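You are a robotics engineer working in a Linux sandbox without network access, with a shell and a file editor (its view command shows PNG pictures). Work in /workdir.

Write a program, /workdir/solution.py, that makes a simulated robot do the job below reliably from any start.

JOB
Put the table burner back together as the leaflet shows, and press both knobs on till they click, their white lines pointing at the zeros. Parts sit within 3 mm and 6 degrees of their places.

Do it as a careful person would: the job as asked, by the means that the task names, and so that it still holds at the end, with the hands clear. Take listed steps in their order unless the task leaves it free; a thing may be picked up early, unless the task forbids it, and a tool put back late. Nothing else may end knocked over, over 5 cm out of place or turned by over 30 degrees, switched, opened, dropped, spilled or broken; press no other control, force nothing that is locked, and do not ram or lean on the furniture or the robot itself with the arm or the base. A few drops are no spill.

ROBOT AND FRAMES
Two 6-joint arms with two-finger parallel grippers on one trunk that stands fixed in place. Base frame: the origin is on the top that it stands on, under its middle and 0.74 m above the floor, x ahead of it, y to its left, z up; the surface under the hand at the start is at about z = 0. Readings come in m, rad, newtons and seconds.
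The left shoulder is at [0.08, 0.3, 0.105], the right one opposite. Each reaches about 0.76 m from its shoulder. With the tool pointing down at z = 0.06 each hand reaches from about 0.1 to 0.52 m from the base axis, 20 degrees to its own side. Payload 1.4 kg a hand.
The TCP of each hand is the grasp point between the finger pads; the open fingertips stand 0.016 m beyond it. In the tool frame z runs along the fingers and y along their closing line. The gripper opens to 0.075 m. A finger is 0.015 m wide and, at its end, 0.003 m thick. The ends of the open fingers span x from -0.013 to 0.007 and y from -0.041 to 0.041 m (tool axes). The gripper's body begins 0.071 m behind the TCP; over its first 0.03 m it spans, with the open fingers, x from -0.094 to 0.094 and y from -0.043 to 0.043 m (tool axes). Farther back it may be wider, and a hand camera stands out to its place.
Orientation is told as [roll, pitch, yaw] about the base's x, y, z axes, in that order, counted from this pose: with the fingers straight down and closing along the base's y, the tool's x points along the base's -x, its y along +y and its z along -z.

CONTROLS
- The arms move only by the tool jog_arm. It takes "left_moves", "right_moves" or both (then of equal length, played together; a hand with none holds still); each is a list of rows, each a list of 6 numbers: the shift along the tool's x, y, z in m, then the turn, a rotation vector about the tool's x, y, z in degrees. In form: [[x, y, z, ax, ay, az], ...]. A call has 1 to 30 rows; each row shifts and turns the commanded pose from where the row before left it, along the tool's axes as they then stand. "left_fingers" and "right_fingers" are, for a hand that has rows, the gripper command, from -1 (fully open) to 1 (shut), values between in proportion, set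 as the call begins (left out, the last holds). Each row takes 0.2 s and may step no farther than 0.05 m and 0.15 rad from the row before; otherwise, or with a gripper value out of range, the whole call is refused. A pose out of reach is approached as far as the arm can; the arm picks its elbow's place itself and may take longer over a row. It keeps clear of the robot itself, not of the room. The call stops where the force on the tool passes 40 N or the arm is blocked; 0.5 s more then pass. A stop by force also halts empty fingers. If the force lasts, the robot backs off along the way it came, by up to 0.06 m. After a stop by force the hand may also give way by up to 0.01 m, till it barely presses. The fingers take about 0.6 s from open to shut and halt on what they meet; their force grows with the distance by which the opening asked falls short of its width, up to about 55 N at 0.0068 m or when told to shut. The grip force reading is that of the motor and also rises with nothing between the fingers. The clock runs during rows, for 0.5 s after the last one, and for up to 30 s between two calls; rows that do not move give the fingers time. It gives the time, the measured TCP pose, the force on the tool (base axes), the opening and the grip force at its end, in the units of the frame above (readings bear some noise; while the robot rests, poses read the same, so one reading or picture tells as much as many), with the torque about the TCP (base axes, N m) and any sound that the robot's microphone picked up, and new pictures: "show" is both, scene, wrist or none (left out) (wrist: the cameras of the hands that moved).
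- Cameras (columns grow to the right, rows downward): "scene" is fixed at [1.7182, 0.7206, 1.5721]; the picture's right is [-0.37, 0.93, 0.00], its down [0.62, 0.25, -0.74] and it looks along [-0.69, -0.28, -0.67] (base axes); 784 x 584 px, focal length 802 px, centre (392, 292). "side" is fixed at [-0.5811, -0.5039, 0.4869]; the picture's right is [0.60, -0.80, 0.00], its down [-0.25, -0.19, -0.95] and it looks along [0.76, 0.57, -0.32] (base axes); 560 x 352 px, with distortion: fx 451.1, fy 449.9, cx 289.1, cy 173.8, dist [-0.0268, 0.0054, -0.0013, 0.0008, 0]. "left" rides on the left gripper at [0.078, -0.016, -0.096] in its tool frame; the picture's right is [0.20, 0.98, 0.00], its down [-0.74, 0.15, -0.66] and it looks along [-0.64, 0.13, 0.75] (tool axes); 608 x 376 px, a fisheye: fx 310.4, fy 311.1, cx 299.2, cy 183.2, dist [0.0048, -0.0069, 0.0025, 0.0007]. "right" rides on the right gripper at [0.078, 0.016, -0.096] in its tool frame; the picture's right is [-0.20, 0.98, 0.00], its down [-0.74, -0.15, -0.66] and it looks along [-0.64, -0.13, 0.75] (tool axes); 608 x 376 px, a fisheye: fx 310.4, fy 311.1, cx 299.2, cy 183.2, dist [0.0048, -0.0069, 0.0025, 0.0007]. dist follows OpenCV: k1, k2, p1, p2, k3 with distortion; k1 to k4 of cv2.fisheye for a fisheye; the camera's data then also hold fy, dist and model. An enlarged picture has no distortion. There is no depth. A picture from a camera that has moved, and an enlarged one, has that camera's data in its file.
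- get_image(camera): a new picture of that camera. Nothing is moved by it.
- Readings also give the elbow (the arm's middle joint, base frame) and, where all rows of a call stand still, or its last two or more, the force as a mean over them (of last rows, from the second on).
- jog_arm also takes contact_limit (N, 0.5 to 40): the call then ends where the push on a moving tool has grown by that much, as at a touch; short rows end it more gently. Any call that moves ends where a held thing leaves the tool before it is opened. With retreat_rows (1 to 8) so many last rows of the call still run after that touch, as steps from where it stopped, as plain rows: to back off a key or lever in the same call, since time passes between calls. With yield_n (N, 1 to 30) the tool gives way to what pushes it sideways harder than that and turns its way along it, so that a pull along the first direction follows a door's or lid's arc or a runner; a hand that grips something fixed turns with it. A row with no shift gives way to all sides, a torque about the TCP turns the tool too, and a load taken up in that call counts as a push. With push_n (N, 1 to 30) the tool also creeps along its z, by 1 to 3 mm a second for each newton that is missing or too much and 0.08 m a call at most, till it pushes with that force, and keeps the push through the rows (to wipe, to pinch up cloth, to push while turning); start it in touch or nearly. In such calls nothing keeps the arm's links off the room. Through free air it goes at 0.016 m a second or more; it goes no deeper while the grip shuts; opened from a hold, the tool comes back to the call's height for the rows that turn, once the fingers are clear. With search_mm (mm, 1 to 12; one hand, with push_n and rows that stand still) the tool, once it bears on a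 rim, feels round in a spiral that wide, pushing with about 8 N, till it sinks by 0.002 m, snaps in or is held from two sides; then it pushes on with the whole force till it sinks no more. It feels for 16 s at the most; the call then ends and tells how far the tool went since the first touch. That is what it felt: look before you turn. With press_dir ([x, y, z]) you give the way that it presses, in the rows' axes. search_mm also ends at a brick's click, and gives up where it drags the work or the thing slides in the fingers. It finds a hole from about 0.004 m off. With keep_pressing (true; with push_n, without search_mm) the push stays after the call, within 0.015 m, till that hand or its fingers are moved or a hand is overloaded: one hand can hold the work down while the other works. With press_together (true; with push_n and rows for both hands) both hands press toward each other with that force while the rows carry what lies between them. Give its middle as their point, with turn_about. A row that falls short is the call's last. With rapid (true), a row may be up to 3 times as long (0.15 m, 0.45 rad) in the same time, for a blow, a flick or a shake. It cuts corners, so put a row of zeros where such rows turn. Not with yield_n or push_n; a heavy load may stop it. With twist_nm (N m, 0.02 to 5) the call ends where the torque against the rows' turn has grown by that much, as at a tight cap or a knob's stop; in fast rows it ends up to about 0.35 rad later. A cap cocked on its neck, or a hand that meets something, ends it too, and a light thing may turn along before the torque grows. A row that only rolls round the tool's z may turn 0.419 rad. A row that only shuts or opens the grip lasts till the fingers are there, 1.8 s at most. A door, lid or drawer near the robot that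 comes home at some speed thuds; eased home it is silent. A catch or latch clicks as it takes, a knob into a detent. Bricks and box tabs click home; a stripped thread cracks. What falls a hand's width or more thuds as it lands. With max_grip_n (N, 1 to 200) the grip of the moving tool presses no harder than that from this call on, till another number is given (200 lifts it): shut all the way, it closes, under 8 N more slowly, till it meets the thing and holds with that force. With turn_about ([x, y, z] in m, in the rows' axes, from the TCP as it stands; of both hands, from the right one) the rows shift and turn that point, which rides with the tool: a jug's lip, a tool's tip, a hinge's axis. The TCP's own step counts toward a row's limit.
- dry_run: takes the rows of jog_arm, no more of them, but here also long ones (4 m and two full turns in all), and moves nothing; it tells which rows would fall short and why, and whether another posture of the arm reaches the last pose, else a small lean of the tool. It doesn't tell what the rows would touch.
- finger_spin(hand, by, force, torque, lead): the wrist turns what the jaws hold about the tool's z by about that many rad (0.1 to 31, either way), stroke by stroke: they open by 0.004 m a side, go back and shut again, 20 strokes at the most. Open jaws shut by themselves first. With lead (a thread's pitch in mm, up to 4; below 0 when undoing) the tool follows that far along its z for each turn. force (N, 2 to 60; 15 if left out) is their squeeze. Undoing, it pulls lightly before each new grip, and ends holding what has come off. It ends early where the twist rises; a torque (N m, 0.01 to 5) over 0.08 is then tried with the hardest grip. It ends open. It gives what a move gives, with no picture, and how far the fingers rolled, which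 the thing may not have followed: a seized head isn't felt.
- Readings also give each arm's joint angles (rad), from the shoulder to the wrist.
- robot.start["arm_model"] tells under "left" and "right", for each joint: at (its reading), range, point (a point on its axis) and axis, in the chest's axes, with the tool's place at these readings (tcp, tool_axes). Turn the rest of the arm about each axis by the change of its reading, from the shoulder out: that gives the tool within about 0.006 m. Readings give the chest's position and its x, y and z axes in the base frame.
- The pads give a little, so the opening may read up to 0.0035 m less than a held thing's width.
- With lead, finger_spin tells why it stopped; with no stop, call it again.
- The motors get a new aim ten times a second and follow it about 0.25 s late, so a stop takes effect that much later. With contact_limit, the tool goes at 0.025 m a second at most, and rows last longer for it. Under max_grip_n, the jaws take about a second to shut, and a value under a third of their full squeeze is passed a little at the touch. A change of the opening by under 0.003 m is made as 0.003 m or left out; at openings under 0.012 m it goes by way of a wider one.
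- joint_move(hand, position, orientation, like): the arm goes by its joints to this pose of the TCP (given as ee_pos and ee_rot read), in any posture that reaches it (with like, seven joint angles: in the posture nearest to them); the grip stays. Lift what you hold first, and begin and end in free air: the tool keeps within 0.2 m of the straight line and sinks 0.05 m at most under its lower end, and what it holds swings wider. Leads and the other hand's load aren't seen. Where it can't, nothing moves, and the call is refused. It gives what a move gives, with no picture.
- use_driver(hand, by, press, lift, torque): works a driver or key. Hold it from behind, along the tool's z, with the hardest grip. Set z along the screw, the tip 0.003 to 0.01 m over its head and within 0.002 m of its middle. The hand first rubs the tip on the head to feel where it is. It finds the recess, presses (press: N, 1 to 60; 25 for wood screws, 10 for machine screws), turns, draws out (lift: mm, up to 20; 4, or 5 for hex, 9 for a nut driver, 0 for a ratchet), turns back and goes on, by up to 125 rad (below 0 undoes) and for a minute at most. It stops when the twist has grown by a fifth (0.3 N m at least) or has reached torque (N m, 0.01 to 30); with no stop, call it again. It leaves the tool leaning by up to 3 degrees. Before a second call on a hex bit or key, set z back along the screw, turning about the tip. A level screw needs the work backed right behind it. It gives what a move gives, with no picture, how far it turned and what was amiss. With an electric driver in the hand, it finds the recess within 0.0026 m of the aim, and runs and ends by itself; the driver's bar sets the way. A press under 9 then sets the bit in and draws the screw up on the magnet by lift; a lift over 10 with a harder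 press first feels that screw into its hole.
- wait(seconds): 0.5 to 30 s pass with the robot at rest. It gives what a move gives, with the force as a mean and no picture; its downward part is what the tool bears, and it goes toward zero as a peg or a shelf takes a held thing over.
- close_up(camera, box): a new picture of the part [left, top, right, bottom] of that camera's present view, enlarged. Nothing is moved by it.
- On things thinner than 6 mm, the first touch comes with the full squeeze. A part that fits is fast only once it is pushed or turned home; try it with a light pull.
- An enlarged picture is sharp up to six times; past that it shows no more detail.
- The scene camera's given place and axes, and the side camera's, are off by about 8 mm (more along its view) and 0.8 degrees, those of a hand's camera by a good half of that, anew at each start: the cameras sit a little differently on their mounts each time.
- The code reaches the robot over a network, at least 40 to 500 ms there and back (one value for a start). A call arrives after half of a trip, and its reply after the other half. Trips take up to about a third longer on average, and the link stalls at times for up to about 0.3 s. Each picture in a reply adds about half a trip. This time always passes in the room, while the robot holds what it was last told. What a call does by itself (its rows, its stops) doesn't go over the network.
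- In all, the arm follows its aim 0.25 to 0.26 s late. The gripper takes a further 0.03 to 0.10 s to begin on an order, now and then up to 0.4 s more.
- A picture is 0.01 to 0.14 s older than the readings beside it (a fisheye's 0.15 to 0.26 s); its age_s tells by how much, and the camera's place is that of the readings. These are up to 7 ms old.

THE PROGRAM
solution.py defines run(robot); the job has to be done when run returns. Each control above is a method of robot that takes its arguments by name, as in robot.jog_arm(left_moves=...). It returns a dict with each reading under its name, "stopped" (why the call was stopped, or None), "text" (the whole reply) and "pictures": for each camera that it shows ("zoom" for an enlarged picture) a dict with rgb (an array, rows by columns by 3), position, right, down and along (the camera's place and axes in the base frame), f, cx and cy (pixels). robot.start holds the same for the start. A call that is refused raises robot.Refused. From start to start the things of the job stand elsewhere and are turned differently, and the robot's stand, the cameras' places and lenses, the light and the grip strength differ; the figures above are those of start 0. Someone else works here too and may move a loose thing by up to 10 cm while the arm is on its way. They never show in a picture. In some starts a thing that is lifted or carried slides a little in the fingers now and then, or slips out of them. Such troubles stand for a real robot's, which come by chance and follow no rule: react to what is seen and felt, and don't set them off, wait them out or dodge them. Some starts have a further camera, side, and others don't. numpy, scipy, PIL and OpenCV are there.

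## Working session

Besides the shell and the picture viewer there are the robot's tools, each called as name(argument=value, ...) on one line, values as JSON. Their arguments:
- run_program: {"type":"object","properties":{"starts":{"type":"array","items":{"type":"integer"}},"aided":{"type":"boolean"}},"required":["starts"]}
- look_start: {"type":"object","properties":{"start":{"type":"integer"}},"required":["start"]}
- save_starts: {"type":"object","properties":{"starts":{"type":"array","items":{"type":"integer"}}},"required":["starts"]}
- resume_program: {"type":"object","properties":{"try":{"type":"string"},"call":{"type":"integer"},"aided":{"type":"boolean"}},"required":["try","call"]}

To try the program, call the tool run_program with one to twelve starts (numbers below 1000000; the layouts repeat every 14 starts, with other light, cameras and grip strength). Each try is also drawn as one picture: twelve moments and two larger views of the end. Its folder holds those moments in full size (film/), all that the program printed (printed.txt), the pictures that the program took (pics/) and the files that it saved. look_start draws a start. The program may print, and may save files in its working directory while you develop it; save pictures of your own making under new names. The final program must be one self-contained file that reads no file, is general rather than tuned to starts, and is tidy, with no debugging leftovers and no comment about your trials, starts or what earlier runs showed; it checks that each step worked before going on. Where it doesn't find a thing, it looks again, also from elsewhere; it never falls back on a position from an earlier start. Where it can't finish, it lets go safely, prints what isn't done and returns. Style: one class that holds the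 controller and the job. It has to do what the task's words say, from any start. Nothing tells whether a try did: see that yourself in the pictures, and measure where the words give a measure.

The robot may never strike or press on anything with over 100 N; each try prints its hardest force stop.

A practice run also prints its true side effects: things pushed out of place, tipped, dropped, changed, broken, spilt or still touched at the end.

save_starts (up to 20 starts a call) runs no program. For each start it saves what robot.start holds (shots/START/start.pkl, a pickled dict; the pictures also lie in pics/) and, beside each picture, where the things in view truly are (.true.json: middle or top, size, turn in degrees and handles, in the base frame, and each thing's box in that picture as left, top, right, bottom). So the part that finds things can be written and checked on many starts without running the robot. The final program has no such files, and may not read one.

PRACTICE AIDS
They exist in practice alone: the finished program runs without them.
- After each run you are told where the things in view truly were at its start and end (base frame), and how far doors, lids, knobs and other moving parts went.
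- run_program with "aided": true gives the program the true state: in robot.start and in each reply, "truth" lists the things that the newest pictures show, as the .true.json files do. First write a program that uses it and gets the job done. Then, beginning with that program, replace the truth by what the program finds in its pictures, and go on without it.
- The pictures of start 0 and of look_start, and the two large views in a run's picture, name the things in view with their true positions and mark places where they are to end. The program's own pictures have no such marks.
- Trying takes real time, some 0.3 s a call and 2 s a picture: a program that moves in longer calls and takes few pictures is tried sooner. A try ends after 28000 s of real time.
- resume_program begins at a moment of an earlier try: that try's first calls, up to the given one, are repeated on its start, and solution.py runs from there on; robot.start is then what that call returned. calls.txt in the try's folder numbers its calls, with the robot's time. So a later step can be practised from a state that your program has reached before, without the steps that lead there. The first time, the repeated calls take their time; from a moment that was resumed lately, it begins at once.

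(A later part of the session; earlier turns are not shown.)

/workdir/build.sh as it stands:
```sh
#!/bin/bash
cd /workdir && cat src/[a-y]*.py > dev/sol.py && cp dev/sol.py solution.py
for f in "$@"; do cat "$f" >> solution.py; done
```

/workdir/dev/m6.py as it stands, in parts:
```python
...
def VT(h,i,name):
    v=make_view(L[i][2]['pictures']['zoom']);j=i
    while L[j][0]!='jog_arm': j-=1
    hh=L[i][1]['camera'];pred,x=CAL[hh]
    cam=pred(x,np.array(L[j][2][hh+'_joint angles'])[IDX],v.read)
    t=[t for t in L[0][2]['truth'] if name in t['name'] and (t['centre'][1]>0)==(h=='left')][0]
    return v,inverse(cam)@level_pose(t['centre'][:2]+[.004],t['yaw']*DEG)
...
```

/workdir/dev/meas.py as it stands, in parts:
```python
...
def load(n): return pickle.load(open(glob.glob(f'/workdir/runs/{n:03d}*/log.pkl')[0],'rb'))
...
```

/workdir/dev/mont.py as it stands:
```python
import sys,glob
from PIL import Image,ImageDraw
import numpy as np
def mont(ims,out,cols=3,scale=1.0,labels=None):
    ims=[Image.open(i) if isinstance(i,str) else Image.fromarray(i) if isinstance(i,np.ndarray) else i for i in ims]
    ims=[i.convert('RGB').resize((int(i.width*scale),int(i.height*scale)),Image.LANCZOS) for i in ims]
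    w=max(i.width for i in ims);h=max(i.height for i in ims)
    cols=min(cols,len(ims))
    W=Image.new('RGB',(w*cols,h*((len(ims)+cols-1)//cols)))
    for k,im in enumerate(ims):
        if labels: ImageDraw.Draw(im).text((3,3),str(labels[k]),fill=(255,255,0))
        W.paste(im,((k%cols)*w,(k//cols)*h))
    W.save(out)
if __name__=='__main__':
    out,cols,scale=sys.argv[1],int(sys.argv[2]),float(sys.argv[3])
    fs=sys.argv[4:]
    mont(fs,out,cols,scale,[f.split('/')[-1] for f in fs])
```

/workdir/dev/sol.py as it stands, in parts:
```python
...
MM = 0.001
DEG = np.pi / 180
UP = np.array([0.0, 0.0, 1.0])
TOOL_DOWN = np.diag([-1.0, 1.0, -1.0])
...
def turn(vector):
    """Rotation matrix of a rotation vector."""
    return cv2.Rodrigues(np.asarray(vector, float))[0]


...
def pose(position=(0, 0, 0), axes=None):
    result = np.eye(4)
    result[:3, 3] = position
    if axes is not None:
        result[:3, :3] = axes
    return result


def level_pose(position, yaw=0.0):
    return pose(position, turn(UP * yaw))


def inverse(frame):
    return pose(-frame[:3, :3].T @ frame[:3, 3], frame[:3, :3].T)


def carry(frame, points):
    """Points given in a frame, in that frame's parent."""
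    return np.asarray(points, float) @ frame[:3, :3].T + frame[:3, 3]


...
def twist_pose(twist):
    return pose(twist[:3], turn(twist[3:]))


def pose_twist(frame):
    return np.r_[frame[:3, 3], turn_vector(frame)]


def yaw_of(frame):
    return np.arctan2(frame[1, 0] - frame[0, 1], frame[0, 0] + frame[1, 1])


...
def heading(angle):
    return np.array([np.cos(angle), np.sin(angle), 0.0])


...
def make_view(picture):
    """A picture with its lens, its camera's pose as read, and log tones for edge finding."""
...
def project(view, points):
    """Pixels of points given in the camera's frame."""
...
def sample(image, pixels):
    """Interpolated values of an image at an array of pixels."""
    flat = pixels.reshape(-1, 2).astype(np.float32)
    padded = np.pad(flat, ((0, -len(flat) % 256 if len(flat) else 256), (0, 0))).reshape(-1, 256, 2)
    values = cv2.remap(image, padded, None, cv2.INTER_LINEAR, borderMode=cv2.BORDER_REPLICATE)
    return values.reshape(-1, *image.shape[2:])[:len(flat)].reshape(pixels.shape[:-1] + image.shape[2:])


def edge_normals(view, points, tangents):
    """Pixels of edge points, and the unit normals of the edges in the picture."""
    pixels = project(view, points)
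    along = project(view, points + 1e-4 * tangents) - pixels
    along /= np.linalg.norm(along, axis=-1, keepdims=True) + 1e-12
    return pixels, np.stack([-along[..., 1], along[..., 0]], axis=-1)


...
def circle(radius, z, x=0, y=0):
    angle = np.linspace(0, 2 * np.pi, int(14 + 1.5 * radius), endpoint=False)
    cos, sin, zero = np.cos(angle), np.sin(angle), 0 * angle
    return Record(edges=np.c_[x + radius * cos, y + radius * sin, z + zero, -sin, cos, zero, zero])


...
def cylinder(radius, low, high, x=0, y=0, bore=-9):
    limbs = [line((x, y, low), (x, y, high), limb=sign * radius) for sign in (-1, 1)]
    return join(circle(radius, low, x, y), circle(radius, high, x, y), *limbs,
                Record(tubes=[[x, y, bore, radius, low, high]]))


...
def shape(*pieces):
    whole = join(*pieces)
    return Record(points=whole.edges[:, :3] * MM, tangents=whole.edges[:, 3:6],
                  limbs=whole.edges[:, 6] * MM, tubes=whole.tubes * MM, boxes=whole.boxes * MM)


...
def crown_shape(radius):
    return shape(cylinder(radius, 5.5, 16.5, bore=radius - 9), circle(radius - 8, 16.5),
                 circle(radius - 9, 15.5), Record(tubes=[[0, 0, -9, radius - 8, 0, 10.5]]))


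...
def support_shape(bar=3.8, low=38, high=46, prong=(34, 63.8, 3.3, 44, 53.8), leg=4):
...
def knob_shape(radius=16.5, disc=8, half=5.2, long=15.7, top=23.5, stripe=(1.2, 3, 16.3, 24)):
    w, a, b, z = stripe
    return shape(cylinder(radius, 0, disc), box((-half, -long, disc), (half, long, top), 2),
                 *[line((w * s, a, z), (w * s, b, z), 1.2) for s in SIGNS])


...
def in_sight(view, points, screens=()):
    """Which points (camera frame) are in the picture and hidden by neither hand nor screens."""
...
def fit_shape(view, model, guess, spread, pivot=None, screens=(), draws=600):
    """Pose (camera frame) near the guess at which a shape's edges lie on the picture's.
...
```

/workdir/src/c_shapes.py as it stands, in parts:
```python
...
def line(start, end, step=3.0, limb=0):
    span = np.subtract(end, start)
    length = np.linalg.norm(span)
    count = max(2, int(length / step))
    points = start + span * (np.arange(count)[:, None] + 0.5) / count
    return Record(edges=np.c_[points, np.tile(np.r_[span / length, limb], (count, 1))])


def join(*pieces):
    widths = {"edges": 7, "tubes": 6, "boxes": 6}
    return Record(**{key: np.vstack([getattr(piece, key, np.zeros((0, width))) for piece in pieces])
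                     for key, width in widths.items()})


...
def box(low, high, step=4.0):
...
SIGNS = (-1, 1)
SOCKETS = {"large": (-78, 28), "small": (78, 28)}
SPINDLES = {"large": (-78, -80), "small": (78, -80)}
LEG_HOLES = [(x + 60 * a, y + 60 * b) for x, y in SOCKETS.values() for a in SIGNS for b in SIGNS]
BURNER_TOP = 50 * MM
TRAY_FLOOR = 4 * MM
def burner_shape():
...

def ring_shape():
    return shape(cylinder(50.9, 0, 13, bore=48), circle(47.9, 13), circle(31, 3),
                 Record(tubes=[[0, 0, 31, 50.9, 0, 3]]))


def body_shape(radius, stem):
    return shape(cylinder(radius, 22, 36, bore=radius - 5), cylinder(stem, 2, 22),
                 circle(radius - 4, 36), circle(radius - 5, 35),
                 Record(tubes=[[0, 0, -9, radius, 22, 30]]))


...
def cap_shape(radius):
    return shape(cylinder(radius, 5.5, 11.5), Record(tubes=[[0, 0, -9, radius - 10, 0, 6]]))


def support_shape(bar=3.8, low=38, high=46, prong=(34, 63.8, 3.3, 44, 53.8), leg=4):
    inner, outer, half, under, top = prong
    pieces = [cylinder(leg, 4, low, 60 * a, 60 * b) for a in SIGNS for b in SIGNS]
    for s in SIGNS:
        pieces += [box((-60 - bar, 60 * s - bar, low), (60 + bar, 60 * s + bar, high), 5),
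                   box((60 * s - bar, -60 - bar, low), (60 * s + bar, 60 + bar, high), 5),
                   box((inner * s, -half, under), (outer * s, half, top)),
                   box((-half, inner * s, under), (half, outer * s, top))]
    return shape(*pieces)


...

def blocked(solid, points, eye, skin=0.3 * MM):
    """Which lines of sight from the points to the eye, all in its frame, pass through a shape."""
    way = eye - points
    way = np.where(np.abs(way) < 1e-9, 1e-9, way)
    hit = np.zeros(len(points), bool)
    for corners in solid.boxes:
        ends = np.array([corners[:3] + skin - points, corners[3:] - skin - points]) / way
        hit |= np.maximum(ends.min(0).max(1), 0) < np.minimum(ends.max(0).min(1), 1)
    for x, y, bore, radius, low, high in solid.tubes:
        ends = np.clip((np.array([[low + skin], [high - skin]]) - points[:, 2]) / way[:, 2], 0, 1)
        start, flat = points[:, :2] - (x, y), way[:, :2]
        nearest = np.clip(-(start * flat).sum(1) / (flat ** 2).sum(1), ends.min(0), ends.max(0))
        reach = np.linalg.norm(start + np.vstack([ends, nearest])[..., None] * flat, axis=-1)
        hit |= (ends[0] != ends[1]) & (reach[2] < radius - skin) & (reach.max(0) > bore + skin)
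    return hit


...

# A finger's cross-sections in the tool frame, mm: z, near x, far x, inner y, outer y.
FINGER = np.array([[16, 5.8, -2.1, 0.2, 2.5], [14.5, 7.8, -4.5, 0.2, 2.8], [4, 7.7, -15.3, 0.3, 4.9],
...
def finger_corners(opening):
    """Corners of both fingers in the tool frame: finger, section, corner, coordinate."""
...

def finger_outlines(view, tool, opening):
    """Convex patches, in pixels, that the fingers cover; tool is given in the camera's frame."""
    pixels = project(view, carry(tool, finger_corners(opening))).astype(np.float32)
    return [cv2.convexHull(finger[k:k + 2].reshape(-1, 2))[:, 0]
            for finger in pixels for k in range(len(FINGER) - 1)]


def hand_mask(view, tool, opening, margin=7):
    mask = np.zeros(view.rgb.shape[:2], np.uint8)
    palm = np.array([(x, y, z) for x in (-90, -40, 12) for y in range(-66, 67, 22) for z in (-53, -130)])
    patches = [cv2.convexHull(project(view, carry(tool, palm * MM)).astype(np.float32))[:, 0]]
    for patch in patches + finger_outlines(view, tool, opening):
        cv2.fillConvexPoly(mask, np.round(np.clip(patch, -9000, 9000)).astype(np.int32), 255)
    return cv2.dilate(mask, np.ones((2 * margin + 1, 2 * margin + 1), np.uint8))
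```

View /workdir/pics/m2.png

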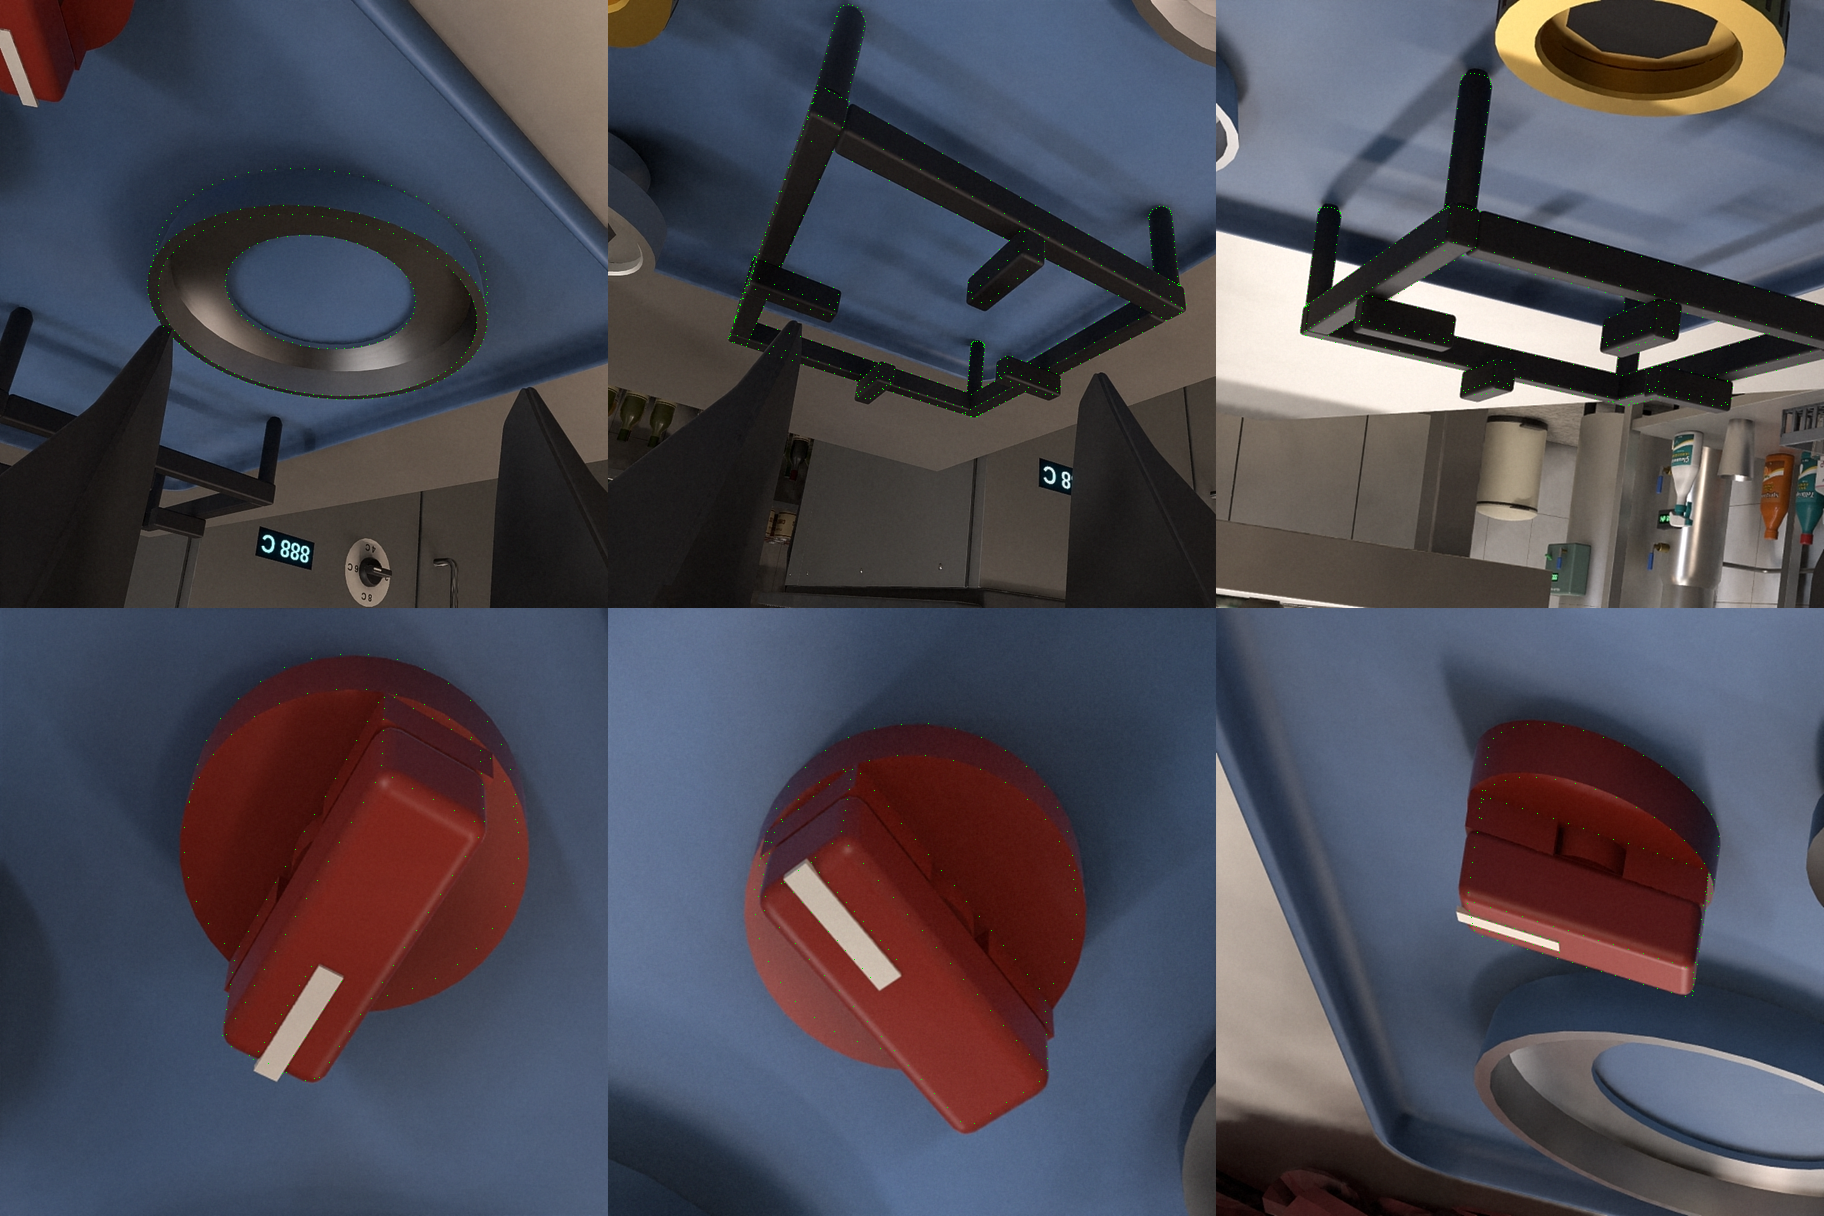

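```bash
cd /workdir/dev; cat > m8.py <<'EOF'
from m6 import VT,L,draw
from sol import *
from mont import mont
def small(v,f=700):
    s=min(1,f/v.focal[0]);n=int(608*s);s=n/608
    v.rgb=cv2.resize(v.rgb,(n,n),interpolation=cv2.INTER_AREA);v.tone=np.log(cv2.GaussianBlur(v.rgb.astype(np.float32),(0,0),.7)+20)
    v.focal=v.focal*s;v.centre=(v.centre+.5)*s-.5;v.mask=np.zeros((n,n),np.uint8);return v
def V(name,li,ri): return [(small(v),T) for v,T in [VT('left',i,name) for i in li]+[VT('right',i,name) for i in ri]]
def tune(make,x,views,fixed=(),sp=[.003]*3+[.006,.006,.03]):
    x=np.array(x,float);fs=[T for v,T in views]
    for rnd in range(4):
        m=make(x);R=[fit_shape(v,m,T,sp) for v,T in views];fs=[r.pose for r in R]
        print('  ',[round(float(r.score),2) for r in R],np.round([r.twist[2]*1000 for r in R],1))
        def sc(x):
            m=make(x);return sum(fit_shape(v,m,T,np.array(sp)/5,draws=0).score for (v,_),T in zip(views,fs))
        for i in range(len(x)):
            if i in fixed: continue
            ds=np.arange(-1.2,1.3,.4) if rnd<2 else np.arange(-.3,.31,.15)
            x[i]+=max(ds,key=lambda d:sc(x+d*(np.arange(len(x))==i)))
        print(x.round(2))
print('crown',np.round([fit_shape(v,crown_shape(r),T,[.003]*3+[.006]*3).twist[2]*1000 for r,(v,T) in zip((23,23,29,29),V('crown',(21,23),(69,71)))],1))
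print('supp',np.round([fit_shape(v,support_shape(3.8,37.1,46,(36,63.8,3.5,46.5,53.8),3.7),T,[.003]*3+[.006]*3).twist[2]*1000 for (v,T) in V('support',(45,47),(93,95,103))],1))
tune(lambda x:shape(cylinder(x[0],x[1],13,bore=48),circle(x[2],13),circle(x[3],x[4]),Record(tubes=[[0,0,31,50.9,0,2]])),[52,1.5,49,30.4,3.2],V('ring',(39,41),(87,89,102)),fixed=(0,))
tune(lambda x:knob_shape(*x[:5],x[5:]),[16.5,8,5.2,15.7,23.2,1.1,3.5,16.3,24],V('knob',(33,35),(81,83,101)),fixed=(0,6,7))
EOF
time python3 m8.py
```

```text
crown [-0.9  0.5 -1.4 -0.8]
supp [-1.7 -1.6 -2.6 -2.5  1.2]
   [0.67, 0.67, 0.64, 0.63, 0.71] [2.9 3.7 2.  1.7 5.4]
[52.   2.7 49.  30.4  3.2]
   [0.67, 0.68, 0.64, 0.65, 0.69] [2.9 3.7 2.  1.6 5.4]
[52.   3.5 49.  30.4  3.2]
   [0.68, 0.67, 0.64, 0.67, 0.69] [2.8 3.7 2.  1.6 5.4]
[52.    3.5  49.   30.4   3.05]
   [0.68, 0.67, 0.65, 0.66, 0.69] [2.9 3.7 2.  1.7 5.4]
[52.    3.5  49.   30.4   3.05]
   [0.46, 0.45, 0.42, 0.46, 0.57] [7.1 6.  6.7 5.  8.3]
[16.5  7.6  4.8 15.7 23.2  1.5  3.5 16.3 24. ]
   [0.44, 0.49, 0.44, 0.51, 0.63] [10.4  6.5  7.   5.2  8. ]
[16.5  7.6  4.4 15.7 23.6  1.5  3.5 16.3 24. ]
   [0.52, 0.53, 0.43, 0.55, 0.61] [11.8  6.9  6.3  4.8  6.6]
[16.5   7.6   4.4  15.85 23.6   1.35  3.5  16.3  24.  ]
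   [0.54, 0.56, 0.44, 0.59, 0.61] [11.6  6.7  6.1  4.5  7. ]
[16.5   7.6   4.4  15.85 23.6   1.35  3.5  16.3  24.  ]
real	0m8.607s
user	0m8.360s
sys	0m0.323s
```

```bash
cd /workdir && python3 - <<'EOF'
s=open('src/c_shapes.py').read()
a=s.index('def ring_shape');b=s.index('def body_shape')
s=s[:a]+'''def ring_shape():
    return shape(cylinder(53.5, 2, 13, bore=50.4), circle(50.4, 13), circle(31.3, 2.8),
                 Record(tubes=[[0, 0, 31.3, 51, 0, 2.8]]))


'''+s[b:]
a=s.index('def support_shape');b=s.index('def blocked')
s=s[:a]+'''def support_shape():
    pieces = [cylinder(3.75, 4, 37.2, 60 * a, 60 * b) for a in SIGNS for b in SIGNS]
    pieces += [Record(tubes=[[60 * a, 60 * b, -9, 2.5, 0, 4]]) for a in SIGNS for b in SIGNS]
    for s in SIGNS:
        pieces += [box((-63.8, 60 * s - 3.8, 37.2), (63.8, 60 * s + 3.8, 46), 5),
                   box((60 * s - 3.8, -63.8, 37.2), (60 * s + 3.8, 63.8, 46), 5),
                   box((36 * s, -3.5, 45), (63.8 * s, 3.5, 53.8)),
                   box((-3.5, 36 * s, 45), (3.5, 63.8 * s, 53.8))]
    return shape(*pieces)


def knob_shape():
    return shape(cylinder(17.35, 0, 8), box((-4.7, -16.6, 8), (4.7, 16.6, 24.7), 2),
                 *[line((1.35 * s, 4, 25.2), (1.35 * s, 17, 25.2), 1.2) for s in SIGNS])


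def grip_pose(side, yaw, lean, tip, contact):
    """Tool pose in a part's frame: pads centred at (0, side, contact), fingertips down to tip (mm)."""
    axes = turn([0, -lean, 0]) @ TOOL_DOWN
    depth = -(finger_corners(0)[0].reshape(-1, 3) @ axes[2]).min()
    height = tip * MM + depth
    back = (height - contact * MM) * np.tan(lean) + 0.5 * MM
    return level_pose((0, 0, 0), yaw) @ pose((-back, side * MM, height), axes)


def part_kind(name, model, tint, face, top, seat, depth, places, turns, holds):
    """One kind of part (lengths in mm).

    face: points on it that have its tint; top: height of its clearest outline; seat: height of its
    underside once it is in place; depth: how far it sinks in; turns: its order of symmetry;
    holds: ways to grip it, as side, yaw, width, fingertip height and contact height.
    """
    grips = [Record(pose=grip_pose(side, yaw * DEG, lean * DEG, tip, contact), width=width * MM,
                    cost=(lean / 14) ** 2)
             for lean in (0, 6, 12, 17, 22, 26) for side, yaw, width, tip, contact in holds]
    feet = [(x + r * np.cos(a), y + r * np.sin(a), low) for x, y, _, r, low, _ in model.tubes
            for a in np.arange(12) * np.pi / 6]
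    return Record(name=name, shape=model, tint=tint, face=shape(face).points, top=top * MM,
                  depth=depth * MM, grips=grips, hull=np.vstack([model.points[::3], feet]),
                  radius=np.linalg.norm(model.points[:, :2], axis=1).max(), height=model.points[:, 2].max(),
                  seats=[pose(np.r_[place, seat] * MM) for place in places],
                  round=turns == ROUND, period=2 * np.pi / turns,
                  turns=[level_pose((0, 0, 0), 2 * np.pi * k / turns) for k in range(turns)])


ROUND = 24
BURNER = burner_shape()
RING = part_kind("drip ring", ring_shape(), "grey", circle(36, 3), 13, 50, 6.5, SOCKETS.values(), ROUND,
                 [(52 * s, 0, 3, 4.5, 9) for s in SIGNS])
BODIES = [part_kind(f"{size} burner body", body_shape(radius, stem), "grey", circle(radius - 2, 36), 36,
                    34.3, 22, [SOCKETS[size]], ROUND, [(0, 0, 2 * radius, 23.5, 30)])
          for size, radius, stem in (("large", 27, 15.5), ("small", 21, 12))]
CROWNS = [part_kind(f"{size} flame crown", crown_shape(radius), "yellow", circle(radius - 4, 16.5), 16.5,
                    64.8, 5.5, [SOCKETS[size]], ROUND, [(0, 0, 2 * radius, 5.5, 11)])
          for size, radius in (("large", 29), ("small", 23))]
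CAPS = [part_kind(f"{size} burner cap", cap_shape(radius), "grey", circle(radius - 8, 12.5), 11.5,
                  75.8, 5.5, [SOCKETS[size]], ROUND, [(0, 0, 2 * radius, 4, 8.5)])
        for size, radius in (("large", 29), ("small", 23))]
SUPPORT = part_kind("pan support", support_shape(), "grey",
                    join(*[line((-60, 60 * s, 46), (60, 60 * s, 46), 10) for s in SIGNS]), 46, 42, 8,
                    SOCKETS.values(), 4, [(50 * s, 0, 28, 40, 49) for s in SIGNS])
KNOB = part_kind("knob", knob_shape(), "red", circle(11, 8), 8, 53, 12, SPINDLES.values(), 1,
                 [(0, yaw, 10, 11, 18) for yaw in (90, 270)] + [(0, yaw, 34, 10, 18) for yaw in (0, 180)])
STEPS = [[RING], BODIES, CROWNS, CAPS, [SUPPORT], [KNOB]]
KINDS = [kind for step in STEPS for kind in step]


'''+s[b:]
# fingers before the kinds
a=s.index("# A finger's cross-sections");b=s.index('def finger_outlines')
f=s[a:b];s=s[:a]+s[b:]
s=s.replace('def grip_pose',f+'def grip_pose')
open('src/c_shapes.py','w').write(s)
EOF
cat > src/e_find.py <<'EOF'


# ---------------------------------------------------------------- finding things

CELL = 1.5 * MM


def has_tint(rgb, tint):
    red, green, blue = np.moveaxis(rgb.astype(np.float32) + 8, -1, 0)
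    is_red = (red > 1.5 * green) & (red - green > 3 * (green - blue))
    is_yellow = (green > 1.45 * blue) & (red > green) & ~is_red
    is_blue = blue > 1.3 * red
    return {"red": is_red, "yellow": is_yellow, "blue": is_blue,
            "grey": ~(is_red | is_yellow | is_blue)}[tint]


def plan_view(view, height):
    """The picture laid on a level plane: the cells' places, their pixels and which are seen."""
    ahead = view.camera[:3, 2] * [1, 1, 0]
    middle = view.camera[:3, 3] + 0.22 * ahead / np.linalg.norm(ahead)
    x, y = np.meshgrid(*[centre + np.arange(-200, 200) * CELL for centre in middle[:2]])
    places = np.dstack([x, y, np.full_like(x, height)])
    points = carry(inverse(view.camera), places)
    seen = in_sight(view, points.reshape(-1, 3)).reshape(x.shape)
    return places, project(view, points), seen


def strongest(response, count, floor, apart=15):
    peaks = np.argwhere((response == cv2.dilate(response, np.ones((apart, apart)))) & (response > floor))
    return [tuple(peak) for peak in peaks[np.argsort(-response[tuple(peaks.T)])[:count]]]


def correlate(image, points, values):
    """For every cell, the mean of the image at the points' offsets, weighted by the values."""
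    half = int(np.abs(points[:, :2]).max() / CELL) + 1
    kernel = np.zeros((2 * half + 1, 2 * half + 1), np.float32)
    column, row = np.round(points[:, :2] / CELL).astype(int).T + half
    np.add.at(kernel, (row, column), values / len(points))
    return cv2.filter2D(image.astype(np.float32), -1, kernel, borderType=cv2.BORDER_CONSTANT)


def propose(view, kind, floor):
    """Rough poses at which a part of this kind may stand on a level surface."""
    places, pixels, seen = plan_view(view, floor + kind.top)
    tone = sample(view.tone, pixels)
    gradient = cv2.Sobel(tone, -1, 1, 0) + 1j * cv2.Sobel(tone, -1, 0, 1)
    field = (gradient ** 2).sum(-1)
    field = seen * field / (np.abs(field) + 0.5)
    field = [cv2.GaussianBlur(part, (0, 0), 0.8) for part in (field.real, field.imag)]
    tinted = has_tint(sample(view.rgb, pixels), kind.tint)
    level = (np.abs(kind.shape.points[:, 2] - kind.top) < 0.2 * MM) & (kind.shape.tangents[:, 2] == 0)
    yaws = np.arange(0, 90, 4) * DEG if kind is SUPPORT else [0.0]
    responses = []
    for yaw in yaws:
        frame = level_pose((0, 0, 0), yaw)
        points = carry(frame, kind.shape.points[level])
        across = -(carry(frame, kind.shape.tangents[level]) @ [1, 1j, 0]) ** 2
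        outline = correlate(field[0], points, across.real) + correlate(field[1], points, across.imag)
        responses.append(outline * correlate(tinted, carry(frame, kind.face), 1.0) ** 2)
    best = np.argmax(responses, axis=0)
    return [level_pose(places[peak] - UP * kind.top, yaws[best[peak]])
            for peak in strongest(np.max(responses, axis=0), 4, 0.12)]


def looks_like(view, kind, frame):
    """Whether the colours agree with a part of this kind at this pose (camera frame)."""
    def colours(points):
        points = carry(frame, points)
        return sample(view.rgb, project(view, points[in_sight(view, points)]))

    face = colours(kind.face)
    if len(face) < 4 or has_tint(face, kind.tint).mean() < 0.6:
        return False
    if kind is KNOB:
        stripe = shape(line((0, 6, 25), (0, 15, 25), 1)).points
        white, plain = colours(stripe), colours(stripe * [1, -1, 1])
        return min(len(white), len(plain)) < 3 or white[:, 1].mean() > plain[:, 1].mean() + 12
    return True


def sight(view, kind, guess, spread, screens=(), any_yaw=False):
    """The best fit of a part near a guessed pose, with both poses in the base frame."""
    yaws = np.arange(12) * 30 * DEG if any_yaw and kind is KNOB else [0.0]
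    spread = np.r_[spread[:5], 12 * DEG if len(yaws) > 1 else 1e-3 if kind.round else spread[5]]
    fits = [fit_shape(view, kind.shape, inverse(view.camera) @ guess @ level_pose((0, 0, 0), yaw),
                      spread, screens=screens) for yaw in yaws]
    for fit in fits:
        fit.score *= looks_like(view, kind, fit.pose) * min(1, fit.count / (0.25 * len(kind.shape.points)))
    best = max(fits, key=lambda fit: fit.score)
    return Record(kind=kind, pose=view.camera @ best.pose, score=best.score, count=best.count)


def find_parts(view, kinds, floor=TRAY_FLOOR, screens=()):
    spread = np.r_[np.array([2.5, 2.5, 2]) * MM, np.array([0.5, 0.5, 2.5]) * DEG]
    found = [sight(view, kind, guess, spread, screens, any_yaw=True)
             for kind in kinds for guess in propose(view, kind, floor)]
    return [part for part in found if part.score > 0.3 and abs(part.pose[2, 3] - floor) < 12 * MM]


def dark_spots(view):
    """Places (base frame) of small dark spots on an even ground at the height of the burner's top."""
    places, pixels, seen = plan_view(view, BURNER_TOP)
    tone = sample(view.tone, pixels).mean(-1)
    core = cv2.GaussianBlur(tone, (0, 0), 1.5)
    rim = np.zeros((23, 23), np.uint8)
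    cv2.circle(rim, (11, 11), 10, 1)
    darkness = (cv2.erode(core, rim) - core) * seen
    return np.array([places[peak] for peak in strongest(darkness, 24, 0.25, 13)]).reshape(-1, 3)


def find_burner(view):
    """The best fit of the burner (camera frame), found by the pattern of its holes and spindles."""
    spots = dark_spots(view)
    marks = np.array([(*mark, 50) for mark in LEG_HOLES + list(SPINDLES.values())]) * MM
    seen, known = spots @ [1, 1j, 0], marks @ [1, 1j, 0]
    matches = {}
    for (a, b), (i, j) in product(combinations(range(len(seen)), 2), permutations(range(len(known)), 2)):
        scale = (seen[b] - seen[a]) / (known[j] - known[i])
        if 0.8 < abs(scale) < 1.25 and abs(known[j] - known[i]) > 0.1:
            gaps = np.abs((seen[a] + scale * (known - known[i]))[:, None] - seen)
            pairs = tuple((mark, gaps[mark].argmin()) for mark in np.flatnonzero(gaps.min(1) < 12 * MM))
            if len(pairs) >= 4:
                origin = seen[a] - scale * known[i]
                matches[pairs] = level_pose((origin.real, origin.imag, 0), np.angle(scale))
    best = Record(score=0.0, count=0)
    for pairs in sorted(matches, key=len, reverse=True)[:10]:
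        mark, spot = np.array(pairs).T
        guess = inverse(view.camera) @ matches[pairs]
        pixels = project(view, carry(inverse(view.camera), spots[spot]))
        twist = least_squares(
            lambda twist: np.r_[(project(view, carry(guess @ twist_pose(twist), marks[mark])) - pixels).ravel(),
                                twist / [0.05, 0.05, 0.015, 0.04, 0.04, 0.2]],
            np.zeros(6), loss="soft_l1").x
        fit = fit_shape(view, BURNER, guess @ twist_pose(twist), [1.5 * MM] * 3 + [0.8 * DEG] * 3)
        if fit.count > 150 and fit.score > best.score:
            best = fit
    return best


def fit_fingers(view, tool, opening):
    """The fit of the tool (camera frame) by the outline of its fingers."""
    corners = finger_corners(opening) / MM
    ridges = [line(finger[k, c], finger[k + 1, c], 1) for finger in corners for k in range(5) for c in range(5)]
    tips = [line(finger[k, c - 1], finger[k, c], 0.3) for finger in corners for k in (0, 1) for c in range(5)]
    edges = join(*ridges, *tips).edges
    bare = Record(**{**vars(view), "mask": np.zeros(view.rgb.shape[:2], np.uint8)})
    for doubt in (4 * MM, 2 * MM):
        pixels, normals = edge_normals(view, carry(tool, edges[:, :3] * MM), edges[:, 3:6] @ tool[:3, :3].T)
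        mask = hand_mask(view, tool, opening, 0)
        outer = (sample(mask, pixels + 1.8 * normals) < 128) | (sample(mask, pixels - 1.8 * normals) < 128)
        fit = fit_shape(bare, shape(Record(edges=edges[outer])), tool, [doubt] * 3 + [0.03 * DEG] * 3, draws=3000)
        tool = fit.pose
    return fit
EOF
sed -i '1i from itertools import combinations, permutations, product' src/a_geometry.py
cat > src/f_arm.py <<'EOF'


# ---------------------------------------------------------------- arm kinematics

JOINTS = [0, 1, 3, 4, 5, 6]
# Standard errors of what an arm's readings don't tell: each joint's offset and give, the twist of
# the arm's foot and the twist of its tool.
ARM_DOUBT = np.r_[np.array([1, 1, 1, 2.5, 2.5, 1.5]) * DEG, [0.005] * 6,
                  [5 * MM] * 3, [0.4 * DEG] * 3, [1 * MM] * 3, [0.4 * DEG] * 3]


def make_arm(start, hand):
    model, chest = start["arm_model"][hand], pose(start["chest position"], np.transpose(start["chest axes"]))
    points = carry(chest, np.array(model["point"])[JOINTS])
    axes = np.array(model["axis"])[JOINTS] @ chest[:3, :3].T
    axes /= np.linalg.norm(axes, axis=1, keepdims=True)
    home = chest @ pose(model["tcp"], Rotation.from_matrix(np.transpose(model["tool_axes"])).as_matrix())
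    wrist = points[5] + axes[5] * ((points[4] - points[5]) @ axes[5])
    arm = Record(hand=hand, side=np.sign(points[0, 1]), points=points, axes=axes, home=home,
                 at=np.array(model["at"])[JOINTS], limits=np.array(model["range"])[JOINTS],
                 foot=points[0] * [1, 1, 0], wrist=carry(inverse(home), wrist),
                 shoulder=np.linalg.norm((points[1] - points[0])[:2]),
                 links=np.linalg.norm(np.diff([*points[1:4], wrist], axis=0), axis=1))
    arm.home_angles, ways = link_angles(arm, home)
    arm.signs = np.sign((ways * axes).sum(1))
    return arm


def link_angles(arm, tool):
    """The angles between the links that put the tool at a pose, and the axes they are counted about."""
    wrist, pointing = carry(tool, arm.wrist) - arm.foot, tool[:3, 2]
    azimuth = np.arctan2(wrist[1], wrist[0])
    out, side = heading(azimuth), heading(azimuth + np.pi / 2)
    lean = np.arctan2(pointing @ out, -pointing[2])
    fifth = out * np.cos(lean) + UP * np.sin(lean)
    upper, fore, last = arm.links
    ahead = wrist @ out - last * np.sin(lean) - arm.shoulder
    above = wrist[2] + last * np.cos(lean) - arm.points[1, 2]
    span, slope = np.hypot(ahead, above), np.arctan2(ahead, above)
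    first = slope - np.arccos(np.clip((upper ** 2 + span ** 2 - fore ** 2) / (2 * upper * span), -1, 1))
    second = slope + np.arccos(np.clip((fore ** 2 + span ** 2 - upper ** 2) / (2 * fore * span), -1, 1))
    roll = np.arctan2(fifth @ tool[:3, 1], -fifth @ tool[:3, 0])
    angles = [azimuth, first, second - first, -lean - second, np.arcsin(pointing @ side), roll]
    return np.array(angles), np.array([UP, side, side, side, fifth, pointing])


def joints_of(arm, tool):
    return arm.at + arm.signs * (link_angles(arm, tool)[0] - arm.home_angles)


def tool_of(arm, joints):
    result = arm.home
    for point, axis, angle in zip(arm.points[::-1], arm.axes[::-1], (joints - arm.at)[::-1]):
        axes = turn(axis * angle)
        result = pose(point - axes @ point, axes) @ result
    return result


def true_tool(arm, errors, joints):
    """Where the tool truly is at these joint readings."""
    bent = joints + errors[:6] + errors[6:12] * (joints - arm.at)
    return twist_pose(errors[12:18]) @ tool_of(arm, bent) @ twist_pose(errors[18:])


def joint_readings(arm, errors, tool):
    """The joint readings at which the tool truly has this pose."""
    bent = joints_of(arm, inverse(twist_pose(errors[12:18])) @ tool @ inverse(twist_pose(errors[18:])))
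    return arm.at + (bent - errors[:6] - arm.at) / (1 + errors[6:12])


def camera_housing(arm):
    return np.array([95, -20 * arm.side, -115]) * MM


def ease(arm, joints, tool):
    """Roughly how many radians a posture has to spare; below zero the arm can't take it."""
    room = np.minimum(joints - arm.limits[:, 0], arm.limits[:, 1] - joints) - 0.02
    azimuth, pitch, bend = (arm.home_angles + arm.signs * (joints - arm.at))[:3]
    shoulder = arm.foot + heading(azimuth) * arm.shoulder + UP * arm.points[1, 2]
    upper = heading(azimuth) * np.sin(pitch) + UP * np.cos(pitch)
    housing = carry(tool, camera_housing(arm)) - shoulder
    gap = min(np.linalg.norm(housing - link * max(housing @ link, 0)) for link in (upper, -UP))
    return min(room.min(), 0.5 * (bend - 0.3), 8 * (gap - 0.068))


def hand_points(arm, opening):
    """Points on the hand's surface, in the tool frame."""
    corners = finger_corners(opening)
    corners = np.concatenate([corners, (corners[:, 1:] + corners[:, :-1]) / 2], axis=1)
    palm = [(x, y, -56) for x in (-90, -65, -40, -15, 10) for y in (-50, -25, 0, 25, 50)]
    motors = [(-80, y, z) for y in (-25, 25) for z in (-100, -140)] + [(-110, 0, -170)]
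    housing = camera_housing(arm) + 28 * MM * np.vstack([np.eye(3), -np.eye(3), [[0.6, 0, 0.8]]])
    return np.vstack([corners.reshape(-1, 3), np.array(palm + motors) * MM, housing])
EOF
./build.sh; cd dev; cat > t1.py <<'EOF'
from sol import *
import pickle,time
np.set_printoptions(linewidth=200,suppress=True)
U=np.array([MM]*3+[DEG]*3)
def rt(r,h): return pose(r[h+'_ee_pos'],Rotation.from_euler('xyz',r[h+'_ee_rot']).as_matrix()@TOOL_DOWN)
L=pickle.load(open('../runs/006_start7/log.pkl','rb'))
for h,i in (('left',3),('left',16),('right',20),('right',33)):
    arm=make_arm(L[0][2],h);T=rt(L[i][2],h);q=joints_of(arm,T)
    print((q-np.array(L[i][2][h+'_joint angles'])[JOINTS]).round(3),(pose_twist(inverse(T)@tool_of(arm,q))/U).round(2),arm.home_angles.round(2))
for run,h,idx in (('007_start2','left',(3,5,7,9)),('007_start2','right',(51,53,55,57))):
    L=pickle.load(open(f'../runs/{run}/log.pkl','rb'))
    for i in idx:
        v=make_view(L[i][2]['pictures']['zoom']);T=inverse(v.read)@rt(L[i-1][2],h);t=time.time()
        f=fit_fingers(v,T,L[i-1][2][h+'_opening']);print(h,round(f.score,2),f.count,(pose_twist(inverse(T)@f.pose)/U).round(2),round(time.time()-t,2))
for run in ('006_start2','006_start7'):
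    L=pickle.load(open(f'../runs/{run}/log.pkl','rb'));o=[];t=time.time()
    for i in list(range(1,17))+list(range(18,34)):
        h='left' if i<17 else 'right';v=make_view(L[i][2]['pictures'][h]);v.camera=v.read
        v.mask=hand_mask(v,inverse(v.read)@rt(L[i][2],h),.075,12)
        f=find_burner(v);o.append((i,round(float(f.score),2),round(yaw_of(v.camera@f.pose)/DEG) if f.score else None))
    print(o,time.time()-t)
EOF
python3 t1.py
```

```text
[-0.001 -0.001 -0.     0.001 -0.     0.001] [-0.01 -0.   -0.    0.   -0.    0.  ] [-0.    0.43  1.08 -1.51 -0.   -0.01]
[-0.001 -0.001  0.    -0.001  0.001  0.002] [-0.  0.  0.  0.  0. -0.] [-0.    0.43  1.08 -1.51 -0.   -0.01]
[0.001 0.001 0.    0.    0.002 0.001] [ 0.01  0.   -0.   -0.    0.   -0.  ] [ 0.    0.44  1.03 -1.47  0.    0.01]
[ 0.     0.    -0.    -0.     0.001 -0.001] [ 0.01  0.    0.01 -0.   -0.    0.  ] [ 0.    0.44  1.03 -1.47  0.    0.01]
left 0.77 289 [ 3.02  2.25 -7.63  0.01 -0.   -0.01] 0.09
left 0.77 327 [ 3.25  2.17 -7.55  0.01 -0.02 -0.04] 0.09
left 0.73 318 [ 3.42  2.07 -7.85 -0.01 -0.   -0.03] 0.09
left 0.69 298 [ 3.85  1.8  -8.54  0.   -0.   -0.04] 0.08
right 0.75 268 [ 2.07 -2.82 -6.08  0.07  0.01 -0.07] 0.08
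right 0.76 329 [ 1.99 -2.89 -5.81  0.05 -0.   -0.05] 0.09
right 0.73 293 [ 1.94 -2.82 -5.73  0.03  0.01  0.01] 0.08
right 0.73 305 [ 1.85 -2.84 -5.52 -0.02  0.01  0.01] 0.08
[(1, 0.74, 160), (2, 0.0, None), (3, 0.79, 160), (4, 0.79, 160), (5, 0.77, 160), (6, 0.76, 161), (7, 0.77, 161), (8, 0.76, 160), (9, 0.77, 160), (10, 0.75, 160), (11, 0.73, 160), (12, 0.77, 160), (13, 0.78, 160), (14, 0.75, 160), (15, 0.77, 161), (16, 0.76, 160), (18, 0.0, None), (19, 0.0, None), (20, 0.74, 159), (21, 0.71, 159), (22, 0.72, 159), (23, 0.69, 159), (24, 0.75, 159), (25, 0.7, 159), (26, 0.7, 159), (27, 0.75, 159), (28, 0.7, 159), (29, 0.72, 159), (30, 0.71, 159), (31, 0.7, 159), (32, 0.74, 159), (33, 0.71, 159)] 8.464433431625366
[(1, 0.0, None), (2, 0.0, None), (3, 0.69, -141), (4, 0.73, -141), (5, 0.73, -140), (6, 0.74, -140), (7, 0.77, -141), (8, 0.75, -140), (9, 0.75, -141), (10, 0.75, -140), (11, 0.71, -141), (12, 0.75, -141), (13, 0.75, -141), (14, 0.74, -141), (15, 0.73, -141), (16, 0.75, -141), (18, 0.0, None), (19, 0.75, -139), (20, 0.73, -141), (21, 0.75, -141), (22, 0.0, None), (23, 0.74, -142), (24, 0.8, -142), (25, 0.73, -142), (26, 0.78, -142), (27, 0.73, -142), (28, 0.23, 41), (29, 0.76, -142), (30, 0.0, None), (31, 0.8, -141), (32, 0.73, -141), (33, 0.75, -141)] 7.674753665924072
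```

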